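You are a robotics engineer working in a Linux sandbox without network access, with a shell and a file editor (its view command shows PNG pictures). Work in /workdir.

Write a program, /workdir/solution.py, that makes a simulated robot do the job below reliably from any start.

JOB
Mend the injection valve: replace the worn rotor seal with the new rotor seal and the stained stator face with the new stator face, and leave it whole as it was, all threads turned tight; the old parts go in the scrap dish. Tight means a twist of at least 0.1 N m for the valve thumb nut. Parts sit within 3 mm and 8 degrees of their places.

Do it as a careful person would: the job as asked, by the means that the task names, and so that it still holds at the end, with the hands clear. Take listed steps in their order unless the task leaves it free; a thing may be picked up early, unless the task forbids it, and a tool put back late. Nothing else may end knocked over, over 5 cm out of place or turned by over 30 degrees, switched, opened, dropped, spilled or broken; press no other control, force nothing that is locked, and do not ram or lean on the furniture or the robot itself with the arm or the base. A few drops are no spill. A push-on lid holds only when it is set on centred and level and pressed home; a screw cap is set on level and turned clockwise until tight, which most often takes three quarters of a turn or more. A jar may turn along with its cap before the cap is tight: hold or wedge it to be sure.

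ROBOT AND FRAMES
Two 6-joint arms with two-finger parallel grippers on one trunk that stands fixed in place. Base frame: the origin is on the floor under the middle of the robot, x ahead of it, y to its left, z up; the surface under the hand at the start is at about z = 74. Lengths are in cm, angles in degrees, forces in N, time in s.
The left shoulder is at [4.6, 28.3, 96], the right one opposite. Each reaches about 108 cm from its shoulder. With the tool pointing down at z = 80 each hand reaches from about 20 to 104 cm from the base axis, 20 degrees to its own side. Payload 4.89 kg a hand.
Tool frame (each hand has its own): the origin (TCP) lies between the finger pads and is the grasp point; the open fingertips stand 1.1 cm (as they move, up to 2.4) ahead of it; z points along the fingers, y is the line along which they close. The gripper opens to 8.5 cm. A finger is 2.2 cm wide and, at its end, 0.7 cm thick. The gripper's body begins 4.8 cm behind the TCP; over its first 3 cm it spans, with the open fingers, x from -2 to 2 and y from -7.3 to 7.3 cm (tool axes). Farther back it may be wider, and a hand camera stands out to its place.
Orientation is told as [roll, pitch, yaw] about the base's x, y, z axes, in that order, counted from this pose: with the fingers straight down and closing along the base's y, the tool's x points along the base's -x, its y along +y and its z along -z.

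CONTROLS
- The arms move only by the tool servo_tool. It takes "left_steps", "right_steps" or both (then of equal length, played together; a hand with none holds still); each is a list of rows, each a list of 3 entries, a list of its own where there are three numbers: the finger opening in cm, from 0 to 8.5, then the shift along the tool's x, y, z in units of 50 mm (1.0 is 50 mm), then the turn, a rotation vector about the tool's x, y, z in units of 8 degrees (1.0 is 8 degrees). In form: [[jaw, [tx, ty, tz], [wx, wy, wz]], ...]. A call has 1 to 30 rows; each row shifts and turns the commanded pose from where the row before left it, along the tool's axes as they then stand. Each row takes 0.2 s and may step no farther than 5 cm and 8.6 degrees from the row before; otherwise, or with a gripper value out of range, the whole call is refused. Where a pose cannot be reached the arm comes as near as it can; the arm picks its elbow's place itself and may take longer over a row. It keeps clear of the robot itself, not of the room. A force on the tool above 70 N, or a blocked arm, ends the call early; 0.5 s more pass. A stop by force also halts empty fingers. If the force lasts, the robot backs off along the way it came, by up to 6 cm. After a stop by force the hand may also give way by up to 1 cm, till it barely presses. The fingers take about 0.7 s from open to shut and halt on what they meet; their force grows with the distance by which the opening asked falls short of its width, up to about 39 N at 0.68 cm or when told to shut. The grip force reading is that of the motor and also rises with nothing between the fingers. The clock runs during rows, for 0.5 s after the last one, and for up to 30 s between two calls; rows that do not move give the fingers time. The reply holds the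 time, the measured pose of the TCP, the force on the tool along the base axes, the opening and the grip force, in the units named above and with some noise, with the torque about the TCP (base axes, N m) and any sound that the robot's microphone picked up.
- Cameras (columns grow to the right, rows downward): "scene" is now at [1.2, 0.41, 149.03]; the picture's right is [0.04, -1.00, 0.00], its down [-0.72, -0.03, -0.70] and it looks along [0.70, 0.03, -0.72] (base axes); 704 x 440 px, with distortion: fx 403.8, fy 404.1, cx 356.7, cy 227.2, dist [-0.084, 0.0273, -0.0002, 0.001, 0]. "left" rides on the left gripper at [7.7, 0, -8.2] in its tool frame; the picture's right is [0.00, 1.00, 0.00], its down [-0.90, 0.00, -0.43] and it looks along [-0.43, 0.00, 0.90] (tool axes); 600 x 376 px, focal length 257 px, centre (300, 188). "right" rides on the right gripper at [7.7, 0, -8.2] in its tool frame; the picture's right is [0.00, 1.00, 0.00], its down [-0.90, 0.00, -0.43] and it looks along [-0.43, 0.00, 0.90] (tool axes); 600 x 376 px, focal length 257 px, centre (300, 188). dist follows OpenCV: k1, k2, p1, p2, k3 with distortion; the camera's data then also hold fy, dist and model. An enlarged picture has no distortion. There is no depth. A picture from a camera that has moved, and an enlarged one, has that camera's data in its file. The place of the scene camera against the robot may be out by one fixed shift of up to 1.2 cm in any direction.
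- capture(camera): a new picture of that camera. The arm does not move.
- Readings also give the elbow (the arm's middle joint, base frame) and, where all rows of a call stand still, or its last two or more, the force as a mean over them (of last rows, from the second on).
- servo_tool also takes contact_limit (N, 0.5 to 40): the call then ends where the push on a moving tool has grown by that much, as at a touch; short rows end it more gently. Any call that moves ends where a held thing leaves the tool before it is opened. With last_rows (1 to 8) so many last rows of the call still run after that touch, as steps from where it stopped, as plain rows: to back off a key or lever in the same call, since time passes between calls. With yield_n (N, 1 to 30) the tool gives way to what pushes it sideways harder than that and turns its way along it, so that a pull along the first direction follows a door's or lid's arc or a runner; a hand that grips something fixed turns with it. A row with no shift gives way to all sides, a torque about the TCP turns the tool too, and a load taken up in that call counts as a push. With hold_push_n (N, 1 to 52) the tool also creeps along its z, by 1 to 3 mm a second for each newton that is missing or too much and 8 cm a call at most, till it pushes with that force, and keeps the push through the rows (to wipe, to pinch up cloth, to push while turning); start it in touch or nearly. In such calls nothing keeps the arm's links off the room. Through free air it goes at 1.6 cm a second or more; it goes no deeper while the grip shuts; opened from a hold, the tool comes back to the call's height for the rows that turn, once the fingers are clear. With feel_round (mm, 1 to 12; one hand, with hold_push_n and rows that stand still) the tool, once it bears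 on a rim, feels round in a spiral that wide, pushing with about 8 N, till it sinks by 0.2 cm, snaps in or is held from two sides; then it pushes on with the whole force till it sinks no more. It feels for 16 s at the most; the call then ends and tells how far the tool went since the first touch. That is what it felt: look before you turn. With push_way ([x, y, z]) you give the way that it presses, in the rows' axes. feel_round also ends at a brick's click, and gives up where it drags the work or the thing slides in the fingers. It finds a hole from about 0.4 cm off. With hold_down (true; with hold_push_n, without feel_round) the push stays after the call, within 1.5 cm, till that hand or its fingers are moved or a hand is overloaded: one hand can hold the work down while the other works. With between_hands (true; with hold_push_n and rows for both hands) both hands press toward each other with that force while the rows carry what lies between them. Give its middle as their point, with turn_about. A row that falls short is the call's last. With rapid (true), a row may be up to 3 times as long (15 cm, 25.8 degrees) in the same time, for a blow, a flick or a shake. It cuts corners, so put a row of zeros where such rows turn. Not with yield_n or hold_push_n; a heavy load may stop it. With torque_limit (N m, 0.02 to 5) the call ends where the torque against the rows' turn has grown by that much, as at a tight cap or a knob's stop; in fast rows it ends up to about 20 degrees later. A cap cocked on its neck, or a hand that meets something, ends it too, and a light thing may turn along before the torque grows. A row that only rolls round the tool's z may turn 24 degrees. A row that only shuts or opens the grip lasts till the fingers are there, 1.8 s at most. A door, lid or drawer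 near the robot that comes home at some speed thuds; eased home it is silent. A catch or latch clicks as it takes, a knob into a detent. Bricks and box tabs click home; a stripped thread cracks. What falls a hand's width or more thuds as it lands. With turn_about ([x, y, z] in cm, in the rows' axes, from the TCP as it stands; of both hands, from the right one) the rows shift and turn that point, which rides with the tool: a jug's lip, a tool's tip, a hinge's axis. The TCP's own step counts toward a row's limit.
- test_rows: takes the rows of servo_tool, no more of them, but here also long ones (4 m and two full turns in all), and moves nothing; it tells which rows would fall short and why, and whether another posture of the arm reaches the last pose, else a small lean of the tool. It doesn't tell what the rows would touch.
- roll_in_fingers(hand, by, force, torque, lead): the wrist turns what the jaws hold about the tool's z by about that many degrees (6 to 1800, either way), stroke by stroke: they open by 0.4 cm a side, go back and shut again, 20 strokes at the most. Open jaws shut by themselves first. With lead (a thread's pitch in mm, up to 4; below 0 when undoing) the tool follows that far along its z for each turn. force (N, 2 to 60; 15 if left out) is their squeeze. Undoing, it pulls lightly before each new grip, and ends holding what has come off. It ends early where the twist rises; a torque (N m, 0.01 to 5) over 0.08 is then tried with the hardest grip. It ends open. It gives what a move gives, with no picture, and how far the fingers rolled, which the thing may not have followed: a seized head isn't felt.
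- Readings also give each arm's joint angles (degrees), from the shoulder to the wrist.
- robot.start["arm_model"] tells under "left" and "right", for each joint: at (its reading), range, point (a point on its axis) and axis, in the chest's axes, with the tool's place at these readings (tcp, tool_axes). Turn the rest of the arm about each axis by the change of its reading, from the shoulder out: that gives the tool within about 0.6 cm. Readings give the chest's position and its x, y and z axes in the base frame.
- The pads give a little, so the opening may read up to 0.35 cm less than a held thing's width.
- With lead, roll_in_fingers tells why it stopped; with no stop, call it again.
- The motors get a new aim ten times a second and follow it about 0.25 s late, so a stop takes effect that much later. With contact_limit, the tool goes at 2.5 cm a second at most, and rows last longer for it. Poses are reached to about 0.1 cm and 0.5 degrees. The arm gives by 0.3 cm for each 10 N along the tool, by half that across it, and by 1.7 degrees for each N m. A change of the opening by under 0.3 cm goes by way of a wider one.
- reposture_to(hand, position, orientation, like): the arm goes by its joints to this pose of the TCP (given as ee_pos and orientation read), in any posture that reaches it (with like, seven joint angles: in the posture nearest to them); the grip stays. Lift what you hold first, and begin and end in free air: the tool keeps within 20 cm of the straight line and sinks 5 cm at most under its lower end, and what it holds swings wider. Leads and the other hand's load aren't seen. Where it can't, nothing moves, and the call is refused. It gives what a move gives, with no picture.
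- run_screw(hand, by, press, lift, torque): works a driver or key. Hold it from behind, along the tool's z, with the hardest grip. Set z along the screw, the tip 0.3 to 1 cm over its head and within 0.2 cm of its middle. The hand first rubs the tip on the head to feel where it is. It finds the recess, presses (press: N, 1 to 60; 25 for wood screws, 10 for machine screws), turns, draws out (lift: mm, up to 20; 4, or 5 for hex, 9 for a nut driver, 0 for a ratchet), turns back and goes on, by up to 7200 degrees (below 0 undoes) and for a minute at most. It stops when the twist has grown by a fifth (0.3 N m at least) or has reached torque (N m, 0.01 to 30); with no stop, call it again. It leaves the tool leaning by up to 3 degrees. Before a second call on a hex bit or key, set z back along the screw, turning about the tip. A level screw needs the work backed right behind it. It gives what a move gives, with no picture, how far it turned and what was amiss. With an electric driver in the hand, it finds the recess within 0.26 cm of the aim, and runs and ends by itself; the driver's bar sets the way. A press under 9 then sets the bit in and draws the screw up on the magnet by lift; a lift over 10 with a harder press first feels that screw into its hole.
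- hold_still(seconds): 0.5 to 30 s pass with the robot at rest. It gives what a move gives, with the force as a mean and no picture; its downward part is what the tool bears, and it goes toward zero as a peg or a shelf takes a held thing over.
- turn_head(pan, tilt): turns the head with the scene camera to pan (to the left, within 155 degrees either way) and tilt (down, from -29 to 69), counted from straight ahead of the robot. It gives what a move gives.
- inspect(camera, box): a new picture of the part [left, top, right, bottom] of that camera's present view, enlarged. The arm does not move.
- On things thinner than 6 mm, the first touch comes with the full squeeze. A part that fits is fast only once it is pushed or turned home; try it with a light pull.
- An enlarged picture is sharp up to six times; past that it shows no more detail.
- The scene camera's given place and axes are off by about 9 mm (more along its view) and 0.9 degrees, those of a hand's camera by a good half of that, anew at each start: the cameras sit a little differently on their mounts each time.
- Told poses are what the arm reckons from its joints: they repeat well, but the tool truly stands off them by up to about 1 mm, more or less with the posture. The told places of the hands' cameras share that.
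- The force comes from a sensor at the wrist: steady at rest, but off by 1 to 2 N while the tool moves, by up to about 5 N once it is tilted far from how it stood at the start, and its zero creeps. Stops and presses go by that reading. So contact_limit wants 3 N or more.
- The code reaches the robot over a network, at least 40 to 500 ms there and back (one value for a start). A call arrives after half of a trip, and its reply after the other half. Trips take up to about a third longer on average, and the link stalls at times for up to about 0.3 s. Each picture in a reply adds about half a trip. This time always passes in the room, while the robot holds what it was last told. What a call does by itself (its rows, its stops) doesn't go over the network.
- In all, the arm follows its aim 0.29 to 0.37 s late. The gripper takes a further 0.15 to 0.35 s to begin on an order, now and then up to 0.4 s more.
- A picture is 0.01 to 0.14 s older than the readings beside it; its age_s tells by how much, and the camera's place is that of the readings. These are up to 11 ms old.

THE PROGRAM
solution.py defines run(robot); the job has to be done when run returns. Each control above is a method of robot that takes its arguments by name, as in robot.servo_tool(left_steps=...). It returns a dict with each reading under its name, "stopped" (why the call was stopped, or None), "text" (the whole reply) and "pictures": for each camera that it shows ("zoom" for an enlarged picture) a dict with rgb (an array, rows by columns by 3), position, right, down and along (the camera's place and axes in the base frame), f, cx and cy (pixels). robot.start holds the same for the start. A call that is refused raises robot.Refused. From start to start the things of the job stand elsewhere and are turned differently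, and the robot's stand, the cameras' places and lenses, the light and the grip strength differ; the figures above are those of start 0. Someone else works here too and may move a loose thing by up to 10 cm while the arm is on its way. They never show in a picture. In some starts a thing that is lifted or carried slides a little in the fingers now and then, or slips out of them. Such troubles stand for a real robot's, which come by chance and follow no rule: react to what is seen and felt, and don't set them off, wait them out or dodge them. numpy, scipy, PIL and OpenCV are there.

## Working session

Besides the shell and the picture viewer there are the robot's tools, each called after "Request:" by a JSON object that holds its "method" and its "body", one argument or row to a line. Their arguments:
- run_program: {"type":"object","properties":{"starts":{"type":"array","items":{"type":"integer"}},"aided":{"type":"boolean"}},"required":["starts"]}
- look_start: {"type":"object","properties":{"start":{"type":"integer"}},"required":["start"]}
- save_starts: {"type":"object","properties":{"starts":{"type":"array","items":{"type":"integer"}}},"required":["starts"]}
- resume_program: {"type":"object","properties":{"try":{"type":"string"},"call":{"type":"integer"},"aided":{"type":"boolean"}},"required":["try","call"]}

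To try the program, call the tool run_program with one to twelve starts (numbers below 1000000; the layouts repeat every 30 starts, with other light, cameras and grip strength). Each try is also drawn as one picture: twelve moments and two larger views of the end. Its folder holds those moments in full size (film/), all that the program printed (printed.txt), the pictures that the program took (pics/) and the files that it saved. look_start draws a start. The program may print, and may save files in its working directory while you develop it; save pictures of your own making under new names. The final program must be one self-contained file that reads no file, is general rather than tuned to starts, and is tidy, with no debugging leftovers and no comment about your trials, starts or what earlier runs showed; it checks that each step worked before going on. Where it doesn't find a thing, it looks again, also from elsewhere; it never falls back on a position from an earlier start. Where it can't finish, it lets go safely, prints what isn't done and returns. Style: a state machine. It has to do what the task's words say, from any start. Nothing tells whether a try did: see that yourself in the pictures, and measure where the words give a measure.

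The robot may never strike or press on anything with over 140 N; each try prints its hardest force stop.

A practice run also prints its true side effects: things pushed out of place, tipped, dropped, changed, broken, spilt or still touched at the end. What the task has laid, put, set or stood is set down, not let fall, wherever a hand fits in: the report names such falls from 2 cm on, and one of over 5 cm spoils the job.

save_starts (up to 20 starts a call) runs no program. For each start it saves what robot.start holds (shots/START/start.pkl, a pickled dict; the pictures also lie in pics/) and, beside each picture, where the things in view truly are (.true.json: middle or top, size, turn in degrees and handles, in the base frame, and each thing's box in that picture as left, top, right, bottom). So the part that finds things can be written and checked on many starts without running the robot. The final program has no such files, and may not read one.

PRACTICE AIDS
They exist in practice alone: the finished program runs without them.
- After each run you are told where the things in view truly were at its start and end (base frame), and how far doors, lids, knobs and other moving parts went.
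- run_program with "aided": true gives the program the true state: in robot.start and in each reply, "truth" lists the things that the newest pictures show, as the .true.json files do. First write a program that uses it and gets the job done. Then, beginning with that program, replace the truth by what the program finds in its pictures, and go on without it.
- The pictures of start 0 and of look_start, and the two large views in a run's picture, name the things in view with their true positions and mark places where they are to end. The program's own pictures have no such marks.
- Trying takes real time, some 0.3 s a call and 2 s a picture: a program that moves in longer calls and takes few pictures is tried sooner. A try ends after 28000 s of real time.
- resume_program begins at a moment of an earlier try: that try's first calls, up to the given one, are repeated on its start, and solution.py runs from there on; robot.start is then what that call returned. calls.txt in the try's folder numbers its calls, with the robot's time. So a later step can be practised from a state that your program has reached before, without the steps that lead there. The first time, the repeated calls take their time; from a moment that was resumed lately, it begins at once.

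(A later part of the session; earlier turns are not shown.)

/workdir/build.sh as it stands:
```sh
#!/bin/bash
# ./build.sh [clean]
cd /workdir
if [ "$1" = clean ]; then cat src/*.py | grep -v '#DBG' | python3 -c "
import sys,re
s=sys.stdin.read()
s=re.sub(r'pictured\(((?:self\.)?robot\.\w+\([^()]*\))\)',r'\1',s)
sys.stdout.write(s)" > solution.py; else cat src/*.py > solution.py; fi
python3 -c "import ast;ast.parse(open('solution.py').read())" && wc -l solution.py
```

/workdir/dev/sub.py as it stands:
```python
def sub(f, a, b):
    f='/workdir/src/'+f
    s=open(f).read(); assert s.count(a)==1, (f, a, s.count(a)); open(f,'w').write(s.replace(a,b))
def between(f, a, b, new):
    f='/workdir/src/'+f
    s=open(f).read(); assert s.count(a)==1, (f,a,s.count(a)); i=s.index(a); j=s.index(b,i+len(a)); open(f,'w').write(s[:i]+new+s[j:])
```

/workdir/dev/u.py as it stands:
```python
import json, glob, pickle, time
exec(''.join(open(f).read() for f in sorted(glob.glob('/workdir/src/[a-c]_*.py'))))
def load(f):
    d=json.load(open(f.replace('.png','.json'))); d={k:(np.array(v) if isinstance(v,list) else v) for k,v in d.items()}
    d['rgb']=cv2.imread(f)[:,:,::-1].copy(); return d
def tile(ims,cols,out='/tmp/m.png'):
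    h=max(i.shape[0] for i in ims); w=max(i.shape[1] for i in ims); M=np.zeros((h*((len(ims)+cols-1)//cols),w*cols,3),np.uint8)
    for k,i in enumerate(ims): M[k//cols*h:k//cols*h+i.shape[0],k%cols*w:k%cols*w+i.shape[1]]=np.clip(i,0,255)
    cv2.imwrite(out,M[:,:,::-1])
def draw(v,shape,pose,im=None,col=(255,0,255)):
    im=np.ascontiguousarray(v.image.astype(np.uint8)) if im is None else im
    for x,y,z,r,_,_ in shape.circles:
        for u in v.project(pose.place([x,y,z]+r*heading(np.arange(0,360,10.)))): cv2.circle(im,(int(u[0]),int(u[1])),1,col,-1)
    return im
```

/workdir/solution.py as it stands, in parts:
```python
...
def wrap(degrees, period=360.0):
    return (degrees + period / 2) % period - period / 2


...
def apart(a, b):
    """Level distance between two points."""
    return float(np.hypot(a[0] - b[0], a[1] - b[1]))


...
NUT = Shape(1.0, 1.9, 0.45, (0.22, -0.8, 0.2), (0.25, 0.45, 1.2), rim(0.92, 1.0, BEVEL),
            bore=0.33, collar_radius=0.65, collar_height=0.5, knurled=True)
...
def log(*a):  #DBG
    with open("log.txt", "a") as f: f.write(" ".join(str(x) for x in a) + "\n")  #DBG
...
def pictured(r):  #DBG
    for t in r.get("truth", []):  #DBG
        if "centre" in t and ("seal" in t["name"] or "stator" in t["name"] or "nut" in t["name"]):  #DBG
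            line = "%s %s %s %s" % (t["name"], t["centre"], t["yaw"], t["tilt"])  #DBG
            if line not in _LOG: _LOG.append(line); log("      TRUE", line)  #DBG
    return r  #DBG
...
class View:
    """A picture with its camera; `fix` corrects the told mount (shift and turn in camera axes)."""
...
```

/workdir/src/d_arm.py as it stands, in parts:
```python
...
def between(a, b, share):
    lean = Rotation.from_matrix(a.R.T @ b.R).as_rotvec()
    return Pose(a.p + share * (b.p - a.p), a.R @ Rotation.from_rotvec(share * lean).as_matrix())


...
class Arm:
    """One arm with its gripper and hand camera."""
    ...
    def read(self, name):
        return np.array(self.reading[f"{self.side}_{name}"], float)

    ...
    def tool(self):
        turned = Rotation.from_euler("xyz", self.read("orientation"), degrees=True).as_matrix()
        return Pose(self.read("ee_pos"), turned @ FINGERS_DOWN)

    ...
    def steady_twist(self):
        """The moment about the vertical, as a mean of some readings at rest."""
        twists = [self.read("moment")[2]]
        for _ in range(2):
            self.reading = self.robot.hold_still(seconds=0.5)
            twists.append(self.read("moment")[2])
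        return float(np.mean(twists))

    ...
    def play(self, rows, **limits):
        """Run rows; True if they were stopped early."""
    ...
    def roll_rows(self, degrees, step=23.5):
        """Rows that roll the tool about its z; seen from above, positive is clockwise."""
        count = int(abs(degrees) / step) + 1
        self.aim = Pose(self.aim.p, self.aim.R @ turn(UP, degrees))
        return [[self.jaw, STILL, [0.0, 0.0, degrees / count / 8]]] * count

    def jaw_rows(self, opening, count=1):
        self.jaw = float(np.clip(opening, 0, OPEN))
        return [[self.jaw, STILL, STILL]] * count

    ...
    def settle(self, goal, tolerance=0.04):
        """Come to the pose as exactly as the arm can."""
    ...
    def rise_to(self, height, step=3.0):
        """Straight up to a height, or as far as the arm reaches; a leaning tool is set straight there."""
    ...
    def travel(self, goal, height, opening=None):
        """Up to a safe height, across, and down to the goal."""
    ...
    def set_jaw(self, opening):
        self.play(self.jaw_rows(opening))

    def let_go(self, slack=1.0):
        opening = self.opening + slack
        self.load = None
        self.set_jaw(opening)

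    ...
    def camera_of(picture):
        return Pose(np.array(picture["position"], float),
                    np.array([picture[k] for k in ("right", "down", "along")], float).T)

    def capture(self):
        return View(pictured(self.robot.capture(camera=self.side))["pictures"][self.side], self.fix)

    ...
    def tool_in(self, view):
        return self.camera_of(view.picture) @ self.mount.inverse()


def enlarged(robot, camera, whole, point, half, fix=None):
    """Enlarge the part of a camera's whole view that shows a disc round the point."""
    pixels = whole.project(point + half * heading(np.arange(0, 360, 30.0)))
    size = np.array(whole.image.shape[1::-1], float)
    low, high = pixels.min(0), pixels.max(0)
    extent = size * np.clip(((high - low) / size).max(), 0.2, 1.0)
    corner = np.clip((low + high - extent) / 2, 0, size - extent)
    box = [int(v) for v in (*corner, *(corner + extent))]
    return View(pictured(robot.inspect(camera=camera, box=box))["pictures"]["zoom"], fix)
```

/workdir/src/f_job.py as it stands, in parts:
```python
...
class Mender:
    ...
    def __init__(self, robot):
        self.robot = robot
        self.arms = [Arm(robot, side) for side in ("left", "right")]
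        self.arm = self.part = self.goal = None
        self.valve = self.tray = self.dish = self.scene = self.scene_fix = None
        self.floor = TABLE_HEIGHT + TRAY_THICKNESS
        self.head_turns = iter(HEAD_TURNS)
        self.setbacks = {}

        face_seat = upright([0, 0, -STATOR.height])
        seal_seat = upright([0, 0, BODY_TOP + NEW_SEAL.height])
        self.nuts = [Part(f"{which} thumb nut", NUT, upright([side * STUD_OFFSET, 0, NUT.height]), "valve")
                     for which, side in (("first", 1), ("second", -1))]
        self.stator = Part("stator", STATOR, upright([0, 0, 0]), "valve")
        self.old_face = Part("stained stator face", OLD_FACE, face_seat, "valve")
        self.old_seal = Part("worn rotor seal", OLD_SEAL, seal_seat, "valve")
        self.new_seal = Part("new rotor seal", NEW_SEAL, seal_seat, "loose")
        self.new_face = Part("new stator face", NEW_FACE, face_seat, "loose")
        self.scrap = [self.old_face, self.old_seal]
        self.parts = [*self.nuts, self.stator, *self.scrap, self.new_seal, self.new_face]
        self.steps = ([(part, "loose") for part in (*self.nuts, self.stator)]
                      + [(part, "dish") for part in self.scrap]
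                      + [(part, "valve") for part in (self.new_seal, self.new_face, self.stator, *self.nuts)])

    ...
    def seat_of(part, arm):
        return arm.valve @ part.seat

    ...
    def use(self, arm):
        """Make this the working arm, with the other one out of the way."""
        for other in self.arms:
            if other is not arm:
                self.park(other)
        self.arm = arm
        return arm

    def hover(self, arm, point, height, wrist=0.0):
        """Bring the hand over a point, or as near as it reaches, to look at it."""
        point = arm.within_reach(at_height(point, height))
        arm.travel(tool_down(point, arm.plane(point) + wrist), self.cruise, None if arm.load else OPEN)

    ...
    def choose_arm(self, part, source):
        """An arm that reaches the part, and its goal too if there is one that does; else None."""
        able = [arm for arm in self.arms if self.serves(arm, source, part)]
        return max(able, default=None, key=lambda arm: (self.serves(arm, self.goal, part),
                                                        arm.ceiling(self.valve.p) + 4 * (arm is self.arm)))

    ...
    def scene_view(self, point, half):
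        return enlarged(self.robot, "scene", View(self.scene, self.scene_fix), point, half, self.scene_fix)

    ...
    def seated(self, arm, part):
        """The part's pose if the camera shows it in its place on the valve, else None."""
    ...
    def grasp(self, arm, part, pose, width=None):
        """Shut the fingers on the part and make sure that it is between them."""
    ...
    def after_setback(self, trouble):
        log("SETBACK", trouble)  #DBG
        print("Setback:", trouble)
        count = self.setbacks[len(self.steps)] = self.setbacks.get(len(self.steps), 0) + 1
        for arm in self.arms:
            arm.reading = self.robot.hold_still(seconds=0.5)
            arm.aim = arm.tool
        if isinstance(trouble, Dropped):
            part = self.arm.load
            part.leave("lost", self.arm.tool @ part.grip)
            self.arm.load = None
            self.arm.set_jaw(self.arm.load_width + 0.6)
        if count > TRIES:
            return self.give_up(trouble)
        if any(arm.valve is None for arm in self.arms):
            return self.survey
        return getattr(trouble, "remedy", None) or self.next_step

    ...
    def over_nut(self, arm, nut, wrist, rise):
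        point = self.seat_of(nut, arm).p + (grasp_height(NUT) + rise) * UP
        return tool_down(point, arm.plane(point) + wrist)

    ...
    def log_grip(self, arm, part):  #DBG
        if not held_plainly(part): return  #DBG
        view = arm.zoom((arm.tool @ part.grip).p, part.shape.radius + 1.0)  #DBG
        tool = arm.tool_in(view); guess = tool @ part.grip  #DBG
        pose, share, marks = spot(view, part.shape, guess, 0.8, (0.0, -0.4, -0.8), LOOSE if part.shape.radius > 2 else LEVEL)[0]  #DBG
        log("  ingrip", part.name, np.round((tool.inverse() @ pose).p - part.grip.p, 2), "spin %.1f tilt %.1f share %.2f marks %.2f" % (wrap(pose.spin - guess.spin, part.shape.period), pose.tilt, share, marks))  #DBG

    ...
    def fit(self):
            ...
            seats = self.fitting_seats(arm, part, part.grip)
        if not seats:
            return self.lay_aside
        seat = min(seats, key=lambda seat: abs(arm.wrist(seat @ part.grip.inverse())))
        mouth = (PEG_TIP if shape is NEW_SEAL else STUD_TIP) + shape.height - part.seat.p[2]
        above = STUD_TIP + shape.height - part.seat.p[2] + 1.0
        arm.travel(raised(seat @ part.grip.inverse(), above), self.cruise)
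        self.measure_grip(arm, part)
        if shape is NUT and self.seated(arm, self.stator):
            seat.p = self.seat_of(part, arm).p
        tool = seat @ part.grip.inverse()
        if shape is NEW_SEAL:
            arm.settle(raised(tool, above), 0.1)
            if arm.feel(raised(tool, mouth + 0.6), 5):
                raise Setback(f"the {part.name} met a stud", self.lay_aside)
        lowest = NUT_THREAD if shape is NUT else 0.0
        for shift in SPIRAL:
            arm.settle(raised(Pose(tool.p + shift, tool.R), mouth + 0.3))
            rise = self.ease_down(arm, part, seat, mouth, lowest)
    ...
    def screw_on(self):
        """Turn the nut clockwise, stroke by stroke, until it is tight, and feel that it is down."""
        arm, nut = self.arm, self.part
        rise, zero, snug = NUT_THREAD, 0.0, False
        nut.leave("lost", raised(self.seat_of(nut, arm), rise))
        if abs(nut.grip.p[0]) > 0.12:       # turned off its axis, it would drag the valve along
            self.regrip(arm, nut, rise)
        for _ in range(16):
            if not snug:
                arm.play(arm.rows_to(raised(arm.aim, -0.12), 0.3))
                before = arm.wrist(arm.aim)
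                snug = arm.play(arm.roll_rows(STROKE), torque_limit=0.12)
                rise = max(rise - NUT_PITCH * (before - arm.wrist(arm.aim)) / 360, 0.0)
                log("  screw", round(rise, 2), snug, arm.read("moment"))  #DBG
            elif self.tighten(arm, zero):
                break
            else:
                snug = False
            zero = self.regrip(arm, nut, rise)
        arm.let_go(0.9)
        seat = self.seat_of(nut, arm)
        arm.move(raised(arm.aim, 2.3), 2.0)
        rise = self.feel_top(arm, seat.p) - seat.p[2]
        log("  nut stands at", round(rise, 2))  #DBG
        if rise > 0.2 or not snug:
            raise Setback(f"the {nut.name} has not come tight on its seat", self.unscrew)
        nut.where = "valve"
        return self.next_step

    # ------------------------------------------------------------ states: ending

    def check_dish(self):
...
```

```bash
cd /workdir && cat > /tmp/w.py <<'EOF'
exec(open('/workdir/dev/u.py').read())
import re,os
for s in (9,12,2):
    d='runs/018_start%d/'%s
    calls=[l.split() for l in open(d+'calls.txt') if l[0].isdigit()]
    L=[l for l in open(d+'log.txt') if l.startswith('    .')]
    rd={}; k=0
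    for c in calls:
        if c[3]=='servo_tool':
            m=re.match(r'    \.(\w) t\d+ n\d+ \S* ?(\[.*?\]) (\[.*?\])',L[k]); k+=1
            rd[m.group(1)]=(np.array(eval(m.group(2))),np.array(eval(m.group(3))))
            last=m.group(1)
        f=d+'pics/%03d_zoom.json'%int(c[0])
        if int(c[0])<64 and os.path.exists(f):
            j=json.load(open(f))
            if j['position'][2]>140: continue
            p,o=rd[last]; R=Rotation.from_euler('xyz',o,degrees=True).as_matrix()@np.diag([-1,1,-1.])
            C=np.array([j[x] for x in ('right','down','along')]).T
            print(s,last,c[0],'yaw %6.1f'%o[2],'mount',np.round(R.T@(np.array(j['position'])-p),2),'rot',np.round(Rotation.from_matrix(R.T@C).as_euler('xyz',degrees=True),2))
EOF
python3 /tmp/w.py | head -48
```

```text
9 l 8 yaw  -27.7 mount [  8.62  -4.61 -11.53] rot [-25.45   0.18  93.94]
9 l 10 yaw  -33.5 mount [ 7.92  7.19 -8.  ] rot [-25.48  -0.15  84.17]
9 l 12 yaw -120.7 mount [-3.58 -8.66 -9.  ] rot [-25.41   0.46   2.84]
9 l 16 yaw  174.2 mount [ 3.41 -7.03 -6.15] rot [-25.89   0.03  24.91]
9 l 19 yaw   69.0 mount [-1.99 -7.5  -9.97] rot [-25.46   0.09 -15.23]
9 l 23 yaw   68.9 mount [ 9.25 -0.82 -8.07] rot [-2.560e+01  7.000e-02  8.986e+01]
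9 l 33 yaw -179.8 mount [-7.62 -0.03 -4.03] rot [-2.543e+01  9.000e-02 -9.001e+01]
9 r 39 yaw   14.0 mount [-8.81  1.61 -3.1 ] rot [-25.46   0.26 -76.25]
9 r 44 yaw -137.8 mount [ -8.46  -3.67 -12.58] rot [-25.33  -0.29 -64.44]
9 r 47 yaw  117.1 mount [-5.11  7.77 -7.13] rot [-2.5390e+01 -1.7000e-01 -1.7341e+02]
9 r 49 yaw  117.0 mount [ 1.96  9.1  -9.16] rot [-2.5590e+01  6.0000e-02 -1.6705e+02]
9 r 52 yaw  117.0 mount [-10.08  -1.92  -8.07] rot [-25.6   -0.39 -80.46]
9 r 56 yaw    0.1 mount [ -5.04   5.49 -14.2 ] rot [-2.5280e+01 -3.0000e-02 -1.3224e+02]
9 r 60 yaw    0.1 mount [-2.92 -6.5  -8.18] rot [-2.558e+01 -2.000e-02 -2.693e+01]
12 l 7 yaw  -24.8 mount [  4.98  -3.82 -11.53] rot [-25.43   0.11  92.9 ]
12 l 9 yaw  -31.0 mount [ 8.21  7.1  -8.  ] rot [-25.65  -0.18  83.66]
12 l 11 yaw -110.0 mount [ 1.35 -7.58 -8.11] rot [-2.538e+01  2.000e-02  1.087e+01]
12 l 15 yaw  177.1 mount [ 3.23 -6.92 -6.04] rot [-25.57   0.08  24.96]
12 l 18 yaw   72.0 mount [ -1.97  -7.35 -10.11] rot [-25.45   0.03 -15.2 ]
12 l 22 yaw   72.0 mount [ 9.88 -0.11 -7.96] rot [-2.560e+01 -5.000e-02  8.989e+01]
12 l 32 yaw  179.9 mount [-7.79  0.06 -8.01] rot [-25.42  -0.36 -90.2 ]
12 r 38 yaw   23.9 mount [-7.23 -7.39 -3.23] rot [-25.34  -0.35 -66.16]
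12 r 43 yaw  -69.3 mount [ -0.21 -10.15 -12.57] rot [-25.38   0.14   0.17]
12 r 46 yaw -134.5 mount [-6.43 -6.79 -7.03] rot [-25.36  -0.23 -68.52]
12 r 48 yaw  120.7 mount [ 2.19  9.23 -9.13] rot [-2.5600e+01  8.0000e-02 -1.6663e+02]
12 r 51 yaw  120.7 mount [-9.4  -2.78 -9.41] rot [-2.568e+01 -5.000e-02 -8.017e+01]
12 r 55 yaw   -0.2 mount [ -5.81   5.64 -11.74] rot [ -25.44   -0.34 -135.87]
12 r 59 yaw -179.7 mount [ 4.27  6.46 -9.71] rot [-2.5700e+01  4.0000e-02  1.4945e+02]
2 r 8 yaw   30.5 mount [  7.38  -3.62 -11.65] rot [-2.562e+01 -1.000e-02  9.281e+01]
2 r 10 yaw   24.6 mount [ 8.02  6.97 -8.07] rot [-25.67   0.41  84.09]
2 r 12 yaw  -62.2 mount [-3.67 -8.61 -9.09] rot [-25.42  -0.17   3.23]
2 r 16 yaw -127.4 mount [ 3.29 -6.86 -6.22] rot [-25.52  -0.1   24.76]
2 r 19 yaw  127.7 mount [ -1.86  -7.43 -10.16] rot [-25.32  -0.03 -14.87]
2 r 23 yaw  127.7 mount [ 6.09 -1.21 -8.23] rot [-25.56   0.25  90.02]
2 r 33 yaw -179.9 mount [-7.61  0.08 -4.14] rot [-25.76   0.12 -89.79]
2 l 39 yaw  -24.3 mount [-7.91  7.75 -3.25] rot [ -25.51    0.   -114.39]
2 l 45 yaw -176.1 mount [ -8.68  -4.26 -10.41] rot [-25.71   0.32 -65.52]
2 l 48 yaw   78.7 mount [-4.93  7.96 -9.05] rot [-2.5210e+01 -1.3000e-01 -1.7355e+02]
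2 l 50 yaw   78.8 mount [ 4.68  8.67 -9.  ] rot [-2.5180e+01 -1.5000e-01 -1.6683e+02]
2 l 54 yaw    7.3 mount [-3.2  4.2 -8. ] rot [-2.5380e+01 -6.0000e-02 -1.5184e+02]
2 l 57 yaw    0.1 mount [ -7.49  -0.03 -14.04] rot [-25.37  -0.19 -93.76]
2 l 61 yaw  179.9 mount [ -1.65   8.09 -12.03] rot [-2.5650e+01 -1.0000e-01 -1.6873e+02]
```

```bash
cd /workdir && head -14 runs/018_start9/calls.txt | cut -c1-100; head -12 runs/018_start9/log.txt | cut -c1-120; cat runs/018_start9/pics/000_right.json; cat runs/018_start9/pics/008_zoom.json
```

```text
1 3.4 s servo_tool
2 6.1 s servo_tool
3 6.2 s capture
4 6.3 s inspect
5 11.2 s servo_tool
6 11.2 s inspect
7 12.8 s servo_tool
8 12.9 s inspect
9 14.4 s servo_tool
10 14.5 s inspect
11 16.2 s servo_tool
12 17.4 s servo_tool
13 17.4 s inspect
14 19.0 s servo_tool
STATE survey None None
    .l t3 n13  [41.93, 45.0, 102.99] [-0.1, 0.0, 0.0] e [-0.07  0.   -0.01] F [0.4, 0.0, 0.1] Mz -0.03 w 8.52
    .r t6 n10  [41.9, -45.03, 102.99] [-0.1, -0.2, 0.2] e [-0.1  -0.03 -0.01] F [-0.1, 0.2, 0.2] Mz -0.02 w 8.52
      TRUE new rotor seal [51.1, 16.1, 75.2] -152.0 0
      TRUE new stator face [61.1, 12.0, 75.6] 66.0 0
      TRUE valve stator [66.5, -10.0, 84.5] -90.0 0
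      TRUE valve thumb nut [66.5, -7.9, 86.4] -90.0 0
      TRUE valve thumb nut [66.5, -12.1, 86.4] -90.0 0
      TRUE stained stator face [66.5, -10.0, 82.6] -90.0 0
  bench [ 63.34050751 -11.05480194  74.6       ] 90.05934386700392 [ 66.09683629 -10.85357933  86.7       ] [array([ 70.
STATE calibrate_hands None None
    .l t11 n20  [64.39, -9.84, 95.44] [0.1, 0.2, -31.7] e [-0.01 -0.04 -0.06] F [-0.1, 0.7, -0.2] Mz -0.01 w 8.52
{"position": [62.4, -35.35, 111.06], "right": [-0.0039, 1.0, -0.0039], "down": [0.902, 0.0052, 0.4317], "along": [0.4317, -0.0019, -0.902], "f": 257.1, "cx": 300.0, "cy": 188.0, "age_s": 0.03}{"position": [57.97, -5.84, 103.51], "right": [0.5245, 0.8514, 0.0013], "down": [0.7691, -0.4745, 0.4282], "along": [0.3652, -0.2236, -0.9037], "f": 500.8, "cx": 300.0, "cy": 198.7, "age_s": 0.028}
```

```bash
cd /workdir && sed -i 's/%int(c\[0\])$/%(int(c[0])+2)/' /tmp/w.py && sed -i "s/,'rot',np.round(Rotation.from_matrix(R.T@C).as_euler('xyz',degrees=True),2))/,'rot',np.round(Rotation.from_matrix(R.T@C).as_euler('xyz',degrees=True),1))/" /tmp/w.py && sed -i '2i np.set_printoptions(suppress=True)' /tmp/w.py && python3 /tmp/w.py | head -32; python3 -c "
import pickle,glob,numpy as np
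from scipy.spatial.transform import Rotation
for f in sorted(glob.glob('/workdir/shots/*/start.pkl'))[:15]:
    s=pickle.load(open(f,'rb'))
    for h in ('left','right'):
        R=Rotation.from_euler('xyz',s[h+'_orientation'],degrees=True).as_matrix()@np.diag([-1,1,-1.])
        print(f.split('/')[-2],h[0],s[h+'_orientation'],np.round(R.T@(np.array(s['pictures'][h]['position'])-s[h+'_ee_pos']),2),end=' | ')
    print()
"
```

```text
9 l 6 yaw  -31.7 mount [ 7.59  0.04 -8.04] rot [-25.6  -0.   89.9]
9 l 8 yaw  -27.7 mount [ 7.61  0.04 -8.05] rot [-25.5   0.1  90. ]
9 l 10 yaw  -33.5 mount [ 7.63  0.06 -8.06] rot [-25.5  -0.   90. ]
9 l 14 yaw  174.1 mount [ 3.35 -7.05 -7.99] rot [-25.9   0.   24.8]
9 l 17 yaw   69.1 mount [-2.04 -7.52 -8.04] rot [-25.5   0.1 -15.1]
9 l 21 yaw   68.9 mount [ 9.29 -0.8  -9.28] rot [-25.6   0.1  89.9]
9 l 31 yaw -179.8 mount [-7.61 -0.02 -8.03] rot [-25.4   0.1 -90. ]
9 r 37 yaw   20.5 mount [-8.48 -7.4  -3.19] rot [-25.4  -0.1 -69.8]
9 r 42 yaw  -72.6 mount [ -0.26  -9.23 -12.58] rot [-25.4  -0.1   0.8]
9 r 45 yaw -137.7 mount [-6.15 -6.98 -7.13] rot [-25.4  -0.3 -68.2]
9 r 47 yaw  117.1 mount [ 1.99  9.02 -7.19] rot [ -25.5    0.  -166.9]
9 r 50 yaw  117.0 mount [-10.11  -1.93  -8.02] rot [-25.6  -0.4 -80.5]
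9 r 54 yaw    4.1 mount [ -5.67   7.23 -10.11] rot [ -25.6   -0.4 -128.2]
9 r 58 yaw    0.1 mount [ -2.93  -6.52 -12.16] rot [-25.5  -0.1 -26.9]
12 l 5 yaw  -27.8 mount [ 7.75 -0.06 -8.04] rot [-25.6  -0.1  89.9]
12 l 7 yaw  -24.8 mount [ 7.75 -0.07 -8.07] rot [-25.6   0.   89.9]
12 l 9 yaw  -31.0 mount [ 7.74 -0.08 -8.07] rot [-25.6  -0.1  89.9]
12 l 13 yaw -118.0 mount [ 7.61 -0.01 -8.08] rot [-25.4   0.1  89.9]
12 l 16 yaw  177.1 mount [ 7.62  0.06 -8.09] rot [-25.5   0.1  89.9]
12 l 20 yaw   72.0 mount [ 9.9  -0.13 -8.  ] rot [-25.6  -0.1  89.9]
12 l 30 yaw  179.9 mount [-7.77  0.02 -5.5 ] rot [-25.4  -0.4 -90.2]
12 r 36 yaw   20.4 mount [-9.11 -2.83  0.18] rot [-25.   -0.4 -69.7]
12 r 41 yaw  -61.5 mount [  5.1   -8.49 -11.6 ] rot [-25.2   0.    8. ]
12 r 44 yaw -134.7 mount [-6.45 -6.75 -9.07] rot [-25.5  -0.2 -68.7]
12 r 46 yaw -134.5 mount [-9.44 -0.27 -7.12] rot [-25.5  -0.1 -61.8]
12 r 49 yaw  120.7 mount [-7.48 -1.31 -8.19] rot [-25.6   0.  -80.2]
12 r 53 yaw  120.7 mount [ -3.74  -8.9  -10.2 ] rot [-25.5   0.  -15. ]
12 r 57 yaw   -0.2 mount [ -4.38  -6.44 -12.21] rot [-25.7   0.2 -31.1]
2 r 6 yaw   27.7 mount [ 7.64 -0.15 -8.16] rot [-25.6   0.1  90. ]
2 r 8 yaw   30.5 mount [ 7.63 -0.13 -8.14] rot [-25.5   0.   90. ]
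2 r 10 yaw   24.6 mount [ 7.6  -0.13 -8.08] rot [-25.5   0.   90. ]
2 r 14 yaw -127.5 mount [ 3.26 -6.89 -8.15] rot [-25.6  -0.1  24.7]
0 l [0.0, 0.0, 0.0] [ 7.7   0.04 -8.1 ] | 0 r [0.1, -0.1, 0.0] [ 7.79  0.03 -8.15] | 
1 l [0.0, 0.0, 0.0] [ 7.64  0.05 -8.1 ] | 1 r [0.0, 0.0, 0.0] [ 7.76  0.11 -8.18] | 
10 l [0.0, 0.0, 0.0] [ 7.78  0.08 -8.09] | 10 r [0.0, 0.0, 0.0] [ 7.82 -0.06 -8.16] | 
11 l [0.0, 0.0, 0.1] [ 7.68  0.1  -8.07] | 11 r [0.1, 0.1, -0.3] [ 7.86  0.03 -8.19] | 
12 l [0.0, -0.1, -0.1] [ 7.77 -0.06 -8.07] | 12 r [0.0, 0.0, 0.1] [ 7.63 -0.12 -8.16] | 
13 l [0.0, 0.0, 0.0] [ 7.66  0.04 -8.09] | 13 r [0.0, 0.0, 0.1] [ 7.78  0.04 -8.14] | 
14 l [0.0, 0.0, 0.0] [ 7.6  -0.06 -8.04] | 14 r [0.0, 0.0, 0.0] [ 7.61  0.1  -8.16] | 
2 l [0.0, 0.0, 0.0] [ 7.73 -0.09 -8.08] | 2 r [0.0, 0.0, 0.0] [ 7.59 -0.06 -8.18] | 
3 l [-0.1, 0.0, 0.0] [ 7.57  0.02 -8.08] | 3 r [0.0, -0.1, 0.1] [ 7.65  0.12 -8.13] | 
4 l [0.0, 0.0, 0.0] [ 7.7  -0.06 -8.1 ] | 4 r [0.0, 0.0, 0.1] [ 7.58 -0.02 -8.17] | 
5 l [0.0, 0.0, 0.0] [ 7.61 -0.04 -8.11] | 5 r [0.0, 0.0, 0.0] [ 7.63  0.06 -8.15] | 
6 l [0.0, -0.1, 0.1] [ 7.61  0.09 -8.06] | 6 r [0.0, 0.0, 0.0] [ 7.74  0.15 -8.17] | 
7 l [0.0, 0.0, 0.0] [ 7.59 -0.04 -8.05] | 7 r [0.0, 0.0, 0.0] [ 7.6   0.13 -8.17] | 
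8 l [0.0, 0.0, 0.0] [ 7.68 -0.1  -8.09] | 8 r [-0.2, 0.0, 0.1] [ 7.57 -0.03 -8.17] | 
9 l [0.1, 0.0, 0.0] [ 7.6   0.01 -8.08] | 9 r [-0.2, -0.1, 0.2] [ 7.65  0.14 -8.2 ] | 
```

```bash
cd /workdir && cat > /tmp/e1.py <<'EOF'
exec(open('/workdir/dev/sub.py').read())
between('d_arm.py','    def capture(self):','def enlarged(','''    def placed(self, picture):
        """A view whose camera is placed by the arm's own reading, so that looks and moves agree."""
        position = self.tool.p + self.camera_of(picture).R @ self.mount.R.T @ self.mount.p
        return View(dict(picture, position=position), self.fix)

    def rest(self):
        self.reading = self.robot.hold_still(seconds=0.5)

    def capture(self):
        return self.placed(pictured(self.robot.capture(camera=self.side))["pictures"][self.side])

    def zoom(self, point, half):
        """An enlarged view of the surroundings of a point."""
        self.rest()
        axes = dict(zip(("right", "down", "along"), (self.tool @ self.mount).R.T))
        return self.placed(enlarged(self.robot, self.side, self.placed(dict(self.lens, **axes)), point, half))


''')
sub('d_arm.py','def enlarged(robot, camera, whole, point, half, fix=None):\n    """Enlarge the part','def enlarged(robot, camera, whole, point, half):\n    """An enlarged picture of the part')
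sub('d_arm.py','return View(pictured(robot.inspect(camera=camera, box=box))["pictures"]["zoom"], fix)','return pictured(robot.inspect(camera=camera, box=box))["pictures"]["zoom"]')
sub('d_arm.py',"""            self.reading = self.robot.hold_still(seconds=0.5)
            twists""","""            self.rest()
            twists""")
sub('f_job.py','return enlarged(self.robot, "scene", View(self.scene, self.scene_fix), point, half, self.scene_fix)','return View(enlarged(self.robot, "scene", View(self.scene, self.scene_fix), point, half), self.scene_fix)')
sub('f_job.py',"            arm.reading = self.robot.hold_still(seconds=0.5)\n","            arm.rest()\n")
sub('f_job.py',"tool = arm.tool_in(view); guess","tool = arm.tool; guess")
sub('f_job.py',"        tool = arm.tool_in(view)\n","        tool = arm.tool\n")
sub('f_job.py',"""        if shape is NUT and self.seated(arm, self.stator):
            seat.p = self.seat_of(part, arm).p
""","")
sub('f_job.py',"""        nut.where = "valve"
        return self.next_step
""","""        nut.where = "valve"
        self.hover(arm, self.valve.p, self.cruise, 0)
        self.seated(arm, self.stator)
        return self.next_step
""")
EOF
python3 /tmp/e1.py && cat > dev/p_nut.py <<'EOF'
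class Nut(Probe):
    def take_stock(self):
        arm = self.use(self.choose_arm(self.nuts[0], "valve"))
        for k, nut in enumerate(self.nuts):
            arm.travel(self.over_nut(arm, nut, 0, 2.8), self.cruise, 3.0)
            arm.settle(self.over_nut(arm, nut, -60, 0))
            def yaw():
                r = self.robot.capture(camera=arm.side)
                return int(wrap(min((t for t in r["truth"] if "nut" in t["name"] and "centre" in t), key=lambda t: apart(t["centre"], arm.tool.p))["yaw"] + 90))
            def steps(tag, n, by):
                out = []
                for i in range(n):
                    arm.play(arm.roll_rows(by) + arm.jaw_rows(0, 2))
                    out.append("%d/%d" % (100 * (arm.read("moment")[2] - zero), yaw()))
                log("EXP", tag, *out)
            def again(w):
                arm.load = None
                arm.set_jaw(2.9); arm.settle(self.over_nut(arm, nut, w, 0)); self.grasp(arm, nut, self.seat_of(nut, arm))
            zero = arm.steady_twist()
            self.grasp(arm, nut, self.seat_of(nut, arm))
            log("EXP grip force", arm.read("grip_force"), arm.force)
            if k == 0:
                steps("undo", 18, -4)
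                arm.play(arm.roll_rows(-60)); again(120)
                steps("on", 44, 4)
                arm.let_go(0.9); log("EXP open", yaw()); self.robot.hold_still(seconds=30); log("EXP later", yaw())
                again(-60); steps("undo", 18, -4)
                arm.let_go(0.9)
            else:
                for torque in (0.12, 0.2, 0.3):
                    again(-60); arm.play(arm.roll_rows(-170)); y = yaw(); arm.let_go(0.9); arm.settle(self.over_nut(arm, nut, 0, 0))
                    r = arm.reading = self.robot.roll_in_fingers(hand=arm.side, by=360, force=39, torque=torque, lead=1.0)
                    arm.aim = arm.tool; arm.jaw = arm.opening
                    log("EXP roll", torque, y, "->", yaw(), [l for l in r["text"].split("\n") if not l.startswith(("left", "right", "chest", "head"))])
            arm.rise_to(self.cruise)
def run(robot):
    Nut(robot).run()
EOF
./build.sh && cat dev/common.py dev/p_nut.py >> solution.py
```

```text
1945 solution.py
```

Request:
{"method": "run_program", "body": {
  "starts": [9,10,12],
  "aided": true
}}

```text
start 9: the program crashed; ended at 93 s after 72 calls; force stops 0; side effects: none; picture: runs/019_start9/film.png
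truly, at the start (base frame, cm): new rotor seal middle [51.1, 16.1, 75.2], turned -152.0 degrees; new stator face middle [61.1, 12.0, 75.6], turned 66.0 degrees; valve stator middle [66.5, -10.0, 84.5], turned -90.0 degrees; valve thumb nut middle [66.5, -7.9, 86.4], turned -90.0 degrees; valve thumb nut middle [66.5, -12.1, 86.4], turned -90.0 degrees; stained stator face middle [66.5, -10.0, 82.6], turned -90.0 degrees; scrap dish top [71.0, -29.5, 75.0], turned -90.0 degrees; scrap dish middle [71.0, -29.5, 75.8], turned -90.0 degrees; valve body middle [66.5, -10.0, 80.7], turned -90.0 degrees; valve kit tray middle [63.5, -10.0, 74.5], turned -90.0 degrees; injection valve leaflet middle [91.5, -12.2, 87.3], turned -91.0 degrees
truly, at the end (base frame, cm): new rotor seal middle [51.1, 16.1, 75.2], turned -152.0 degrees; new stator face middle [61.1, 12.0, 75.6], turned 66.0 degrees; valve stator middle [66.5, -10.0, 84.5], turned -90.0 degrees; valve thumb nut middle [66.5, -7.9, 86.4], turned -90.0 degrees; valve thumb nut middle [66.5, -12.1, 86.4], turned -90.0 degrees; stained stator face middle [66.5, -10.0, 82.6], turned -90.0 degrees; scrap dish top [71.0, -29.5, 75.0], turned -90.0 degrees; valve body middle [66.5, -10.0, 80.7], turned -90.0 degrees; valve kit tray middle [63.5, -10.0, 74.5], turned -90.0 degrees; scrap dish middle [71.0, -29.5, 75.8], turned -90.0 degrees; injection valve leaflet middle [91.5, -12.2, 87.3], turned -91.0 degrees
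Traceback (most recent call last):
  File "solution.py", line 2009, in run
    Nut(robot).run()
    ~~~~~~~~~~~~~~^^
  File "solution.py", line 1102, in run
    state = state()
  File "solution.py", line 1975, in take_stock
    arm = self.use(self.choose_arm(self.nuts[0], "valve"))
                   ~~~~~~~~~~~~~~~^^^^^^^^^^^^^^^^^^^^^^^
  File "solution.py", line 1216, in choose_arm
    return max(able, default=None, key=lambda arm: (self.serves(arm, self.goal, part),
  File "solution.py", line 1216, in <lambda>
    return max(able, default=None, key=lambda arm: (self.serves(arm, self.goal, part),
                                                    ~~~~~~~~~~~^^^^^^^^^^^^^^^^^^^^^^
  File "solution.py", line 1208, in serves
    return arm.ceiling(place) >= self.floor + 7
           ~~~~~~~~~~~^^^^^^^
  File "solution.py", line 734, in ceiling
    wrist = point - self.hand_drop * turned[:, 2]
            ~~~~~~^~~~~~~~~~~~~~~~~~~~~~~~~~~~~~~
TypeError: unsupported operand type(s) for -: 'NoneType' and 'float'

start 10: the program crashed; ended at 96 s after 72 calls; force stops 0; side effects: none; picture: runs/019_start10/film.png
truly, at the start (base frame, cm): new rotor seal middle [64.4, 17.4, 75.2], turned -11.0 degrees; new stator face middle [79.9, 25.5, 75.6], turned 103.0 degrees; valve stator middle [81.5, 5.0, 84.5], turned -90.0 degrees; valve thumb nut middle [81.5, 7.1, 86.4], turned -90.0 degrees; valve thumb nut middle [81.5, 2.9, 86.4], turned -90.0 degrees; stained stator face middle [81.5, 5.0, 82.6], turned -90.0 degrees; scrap dish top [86.0, -14.5, 75.0], turned -90.0 degrees; valve body middle [81.5, 5.0, 80.7], turned -90.0 degrees; valve kit tray middle [78.5, 5.0, 74.5], turned -90.0 degrees; scrap dish middle [86.0, -14.5, 75.8],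 turned -90.0 degrees
truly, at the end (base frame, cm): new rotor seal middle [64.4, 17.4, 75.2], turned -11.0 degrees; new stator face middle [79.9, 25.5, 75.6], turned 103.0 degrees; valve stator middle [81.5, 5.0, 84.5], turned -90.0 degrees; valve thumb nut middle [81.5, 7.1, 86.4], turned -90.0 degrees; valve thumb nut middle [81.5, 2.9, 86.4], turned -90.0 degrees; stained stator face middle [81.5, 5.0, 82.6], turned -90.0 degrees; scrap dish top [86.0, -14.5, 75.0], turned -90.0 degrees; valve body middle [81.5, 5.0, 80.7], turned -90.0 degrees; valve kit tray middle [78.5, 5.0, 74.5], turned -90.0 degrees; scrap dish middle [86.0, -14.5, 75.8], turned -90.0 degrees; injection valve leaflet middle [106.6, 2.0, 87.3], turned -91.0 degrees
Traceback (most recent call last):
  File "solution.py", line 2009, in run
    Nut(robot).run()
    ~~~~~~~~~~~~~~^^
  File "solution.py", line 1102, in run
    state = state()
  File "solution.py", line 1975, in take_stock
    arm = self.use(self.choose_arm(self.nuts[0], "valve"))
                   ~~~~~~~~~~~~~~~^^^^^^^^^^^^^^^^^^^^^^^
  File "solution.py", line 1216, in choose_arm
    return max(able, default=None, key=lambda arm: (self.serves(arm, self.goal, part),
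  File "solution.py", line 1216, in <lambda>
    return max(able, default=None, key=lambda arm: (self.serves(arm, self.goal, part),
                                                    ~~~~~~~~~~~^^^^^^^^^^^^^^^^^^^^^^
  File "solution.py", line 1208, in serves
    return arm.ceiling(place) >= self.floor + 7
           ~~~~~~~~~~~^^^^^^^
  File "solution.py", line 734, in ceiling
    wrist = point - self.hand_drop * turned[:, 2]
            ~~~~~~^~~~~~~~~~~~~~~~~~~~~~~~~~~~~~~
TypeError: unsupported operand type(s) for -: 'NoneType' and 'float'

start 12: the program crashed; ended at 100 s after 78 calls; force stops 0; side effects: none; picture: runs/019_start12/film.png
truly, at the start (base frame, cm): new rotor seal middle [75.3, -2.2, 75.2], turned -115.0 degrees; new stator face middle [53.2, 2.4, 75.6], turned -104.0 degrees; valve stator middle [66.5, -5.0, 84.5], turned -90.0 degrees; valve thumb nut middle [66.5, -2.9, 86.4], turned -90.0 degrees; valve thumb nut middle [66.5, -7.1, 86.4], turned -90.0 degrees; stained stator face middle [66.5, -5.0, 82.6], turned -90.0 degrees; scrap dish top [71.0, -24.5, 75.0], turned -90.0 degrees; scrap dish middle [71.0, -24.5, 75.8], turned -90.0 degrees; valve body middle [66.5, -5.0, 80.7], turned -90.0 degrees; valve kit tray middle [63.5, -5.0, 74.5], turned -90.0 degrees
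truly, at the end (base frame, cm): new rotor seal middle [75.3, -2.2, 75.2], turned -115.0 degrees; new stator face middle [53.2, 2.4, 75.6], turned -104.0 degrees; valve stator middle [66.5, -5.0, 84.5], turned -90.0 degrees; valve thumb nut middle [66.5, -2.9, 86.4], turned -90.0 degrees; valve thumb nut middle [66.5, -7.1, 86.4], turned -90.0 degrees; stained stator face middle [66.5, -5.0, 82.6], turned -90.0 degrees; scrap dish top [71.0, -24.5, 75.0], turned -90.0 degrees; valve body middle [66.5, -5.0, 80.7], turned -90.0 degrees; valve kit tray middle [63.5, -5.0, 74.5], turned -90.0 degrees; scrap dish middle [71.0, -24.5, 75.8], turned -90.0 degrees; injection valve leaflet middle [91.0, -5.0, 87.3], turned -90.0 degrees
Traceback (most recent call last):
  File "solution.py", line 2009, in run
    Nut(robot).run()
    ~~~~~~~~~~~~~~^^
  File "solution.py", line 1102, in run
    state = state()
  File "solution.py", line 1975, in take_stock
    arm = self.use(self.choose_arm(self.nuts[0], "valve"))
                   ~~~~~~~~~~~~~~~^^^^^^^^^^^^^^^^^^^^^^^
  File "solution.py", line 1216, in choose_arm
    return max(able, default=None, key=lambda arm: (self.serves(arm, self.goal, part),
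  File "solution.py", line 1216, in <lambda>
    return max(able, default=None, key=lambda arm: (self.serves(arm, self.goal, part),
                                                    ~~~~~~~~~~~^^^^^^^^^^^^^^^^^^^^^^
  File "solution.py", line 1208, in serves
    return arm.ceiling(place) >= self.floor + 7
           ~~~~~~~~~~~^^^^^^^
  File "solution.py", line 734, in ceiling
    wrist = point - self.hand_drop * turned[:, 2]
            ~~~~~~^~~~~~~~~~~~~~~~~~~~~~~~~~~~~~~
TypeError: unsupported operand type(s) for -: 'NoneType' and 'float'
```

```bash
cd /workdir && for s in 9 10 12; do echo "== $s"; grep -h "EXP\|fix" runs/019_start$s/log.txt | cut -c1-420; done
```

```text
== 9
  fix [-0.21 -0.02  0.12] [0.03 0.23 0.67] [ 66.39 -10.    85.44] 90.08088061408984 0.00976004316272544
  fix [-0.29 -0.19  1.28] [ 0.23  0.66 -0.01] [66.44 -9.95 85.35] 89.95484346590507 0.006987656812041276
== 10
  fix [-0.35 -0.22 -0.74] [ 0.08 -0.23 -0.19] [81.5   4.98 85.44] 89.78117682773592 0.005499614073345149
  fix [-0.18 -0.22  0.33] [-0.5   0.32 -0.43] [81.49  4.98 85.45] 90.15737891217039 0.006568817471989619
== 12
  fix [ 0.08 -0.05  1.4 ] [-0.19 -0.4   0.63] [66.53 -5.02 85.53] 90.11893910710138 0.008566797843390178
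  fix [-0.2  -0.52  0.16] [-0.27 -0.55 -0.41] [66.49 -4.95 85.41] 89.9683786231988 0.010731988590637676
```

```bash
cd /workdir && python3 - <<'EOF'
exec(open('/workdir/dev/sub.py').read())
sub('f_job.py',"        self.arm = self.part = self.goal = None\n","        self.arm, self.part, self.goal = None, None, \"loose\"\n")
EOF
./build.sh && cat dev/common.py dev/p_nut.py >> solution.py
```

```text
1945 solution.py
```

Request:
{"method": "run_program", "body": {
  "starts": [9,10],
  "aided": true
}}

```text
start 9: the program ran to its end; ended at 397 s after 289 calls; force stops 0; side effects: none; picture: runs/020_start9/film.png
truly, at the start (base frame, cm): new rotor seal middle [51.1, 16.1, 75.2], turned -152.0 degrees; new stator face middle [61.1, 12.0, 75.6], turned 66.0 degrees; valve stator middle [66.5, -10.0, 84.5], turned -90.0 degrees; valve thumb nut middle [66.5, -7.9, 86.4], turned -90.0 degrees; valve thumb nut middle [66.5, -12.1, 86.4], turned -90.0 degrees; stained stator face middle [66.5, -10.0, 82.6], turned -90.0 degrees; scrap dish top [71.0, -29.5, 75.0], turned -90.0 degrees; scrap dish middle [71.0, -29.5, 75.8], turned -90.0 degrees; valve body middle [66.5, -10.0, 80.7], turned -90.0 degrees; valve kit tray middle [63.5, -10.0, 74.5], turned -90.0 degrees; injection valve leaflet middle [91.5, -12.2, 87.3], turned -91.0 degrees
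truly, at the end (base frame, cm): new rotor seal middle [51.1, 16.1, 75.2], turned -152.0 degrees; new stator face middle [61.1, 12.0, 75.6], turned 66.0 degrees; valve stator middle [66.5, -10.0, 84.5], turned -90.0 degrees; valve thumb nut middle [66.5, -7.9, 86.5], turned -42.0 degrees; valve thumb nut middle [66.5, -12.1, 86.4], turned -115.0 degrees; stained stator face middle [66.5, -10.0, 82.6], turned -90.0 degrees; scrap dish top [71.0, -29.5, 75.0], turned -90.0 degrees; valve body middle [66.5, -10.0, 80.7], turned -90.0 degrees; valve kit tray middle [63.5, -10.0, 74.5], turned -90.0 degrees; scrap dish middle [71.0, -29.5, 75.8], turned -90.0 degrees; injection valve leaflet middle [91.5, -12.2, 87.3], turned -91.0 degrees

start 10: the program ran to its end; ended at 421 s after 288 calls; force stops 0; side effects: none; picture: runs/020_start10/film.png
truly, at the start (base frame, cm): new rotor seal middle [64.4, 17.4, 75.2], turned -11.0 degrees; new stator face middle [79.9, 25.5, 75.6], turned 103.0 degrees; valve stator middle [81.5, 5.0, 84.5], turned -90.0 degrees; valve thumb nut middle [81.5, 7.1, 86.4], turned -90.0 degrees; valve thumb nut middle [81.5, 2.9, 86.4], turned -90.0 degrees; stained stator face middle [81.5, 5.0, 82.6], turned -90.0 degrees; scrap dish top [86.0, -14.5, 75.0], turned -90.0 degrees; valve body middle [81.5, 5.0, 80.7], turned -90.0 degrees; valve kit tray middle [78.5, 5.0, 74.5], turned -90.0 degrees; scrap dish middle [86.0, -14.5, 75.8], turned -90.0 degrees
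truly, at the end (base frame, cm): new rotor seal middle [64.4, 17.4, 75.2], turned -11.0 degrees; new stator face middle [79.9, 25.5, 75.6], turned 103.0 degrees; valve stator middle [81.5, 5.0, 84.5], turned -90.0 degrees; valve thumb nut middle [81.5, 7.1, 86.4], turned -72.0 degrees; valve thumb nut middle [81.5, 2.9, 86.4], turned -119.0 degrees; stained stator face middle [81.5, 5.0, 82.6], turned -90.0 degrees; scrap dish top [86.0, -14.5, 75.0], turned -90.0 degrees; valve body middle [81.5, 5.0, 80.7], turned -90.0 degrees; valve kit tray middle [78.5, 5.0, 74.5], turned -90.0 degrees; scrap dish middle [86.0, -14.5, 75.8], turned -90.0 degrees; injection valve leaflet middle [106.6, 2.0, 87.3], turned -91.0 degrees
```

```bash
cd /workdir && for s in 9 10; do echo "== $s"; grep -h "EXP" runs/020_start$s/log.txt | cut -c1-420; done
```

```text
== 9
EXP grip force 29.6 [-0.7  0.5  0.7]
EXP undo -2/4 -2/8 -3/12 -2/16 -2/20 -2/24 0/28 -2/32 -3/36 -1/40 -4/44 -1/48 -3/52 -4/56 -2/60 -2/64 -1/68 -4/72
EXP on 3/128 2/124 2/120 -1/116 -1/111 1/107 2/103 3/99 0/95 1/91 1/87 2/83 2/79 1/75 1/70 2/66 2/62 -1/58 1/54 1/50 0/46 1/42 4/38 0/34 1/30 0/26 1/21 2/17 5/13 3/9 3/5 4/2 5/-2 5/-6 7/-10 9/-15 16/-18 13/-22 18/-23 15/-24 13/-24 10/-24 9/-24 10/-24
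EXP open -24
EXP later -24
EXP undo -10/-21 -6/-17 -4/-12 -6/-9 -8/-5 -4/0 -4/4 -4/7 -4/11 -2/16 -2/20 -2/24 -2/28 -4/32 -4/35 -2/40 -3/44 -1/48
EXP grip force 29.7 [-0.1  0.9  0.8]
EXP roll 0.12 170 -> -11 ['time: 314.2', 'fingers rolled: 170.0', 'strokes: 4', 'stopped: the twist at the wrist rose to the torque asked for']
EXP roll 0.2 158 -> -24 ['time: 353.4', 'fingers rolled: 170.0', 'strokes: 4', 'stopped: the twist at the wrist rose to the torque asked for']
EXP roll 0.3 147 -> -25 ['time: 395.5', 'fingers rolled: 176.0', 'strokes: 4', 'stopped: the twist at the wrist rose to the torque asked for']
== 10
EXP grip force 36.3 [ 2.5 -0.1 -0.1]
EXP undo -3/4 -1/8 -1/12 -2/16 -3/20 0/24 -1/28 -2/32 -2/36 -1/39 -2/44 -1/48 -2/52 -2/55 -2/60 -2/64 -3/68 -3/71
EXP on -1/128 0/124 0/120 0/116 0/112 0/108 0/104 0/100 0/96 0/92 -1/88 0/84 -1/80 0/76 0/72 0/68 -1/64 0/60 0/55 0/51 0/48 -1/44 -1/40 1/36 -1/31 0/28 0/24 0/20 0/16 1/12 2/8 2/4 1/0 3/-4 5/-8 4/-12 8/-16 13/-20 9/-22 16/-23 11/-24 14/-24 11/-24 5/-25
EXP open -25
EXP later -25
EXP undo -10/-24 -10/-24 -4/-24 0/-24 -4/-23 -8/-23 -7/-23 -12/-22 -10/-18 -9/-14 -5/-10 -2/-6 -4/-2 -4/2 -2/6 -2/10 -3/14 -1/18
EXP grip force 35.8 [ 1.8 -0.7  0.1]
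EXP roll 0.12 170 -> -9 ['time: 321.7', 'fingers rolled: 178.0', 'strokes: 4', 'stopped: the twist at the wrist rose to the torque asked for']
EXP roll 0.2 161 -> -22 ['time: 363.3', 'fingers rolled: 172.0', 'strokes: 4', 'stopped: the twist at the wrist rose to the torque asked for']
EXP roll 0.3 148 -> -29 ['time: 420.0', 'fingers rolled: 330.0', 'strokes: 5', 'stopped: the twist at the wrist rose to the torque asked for']
```

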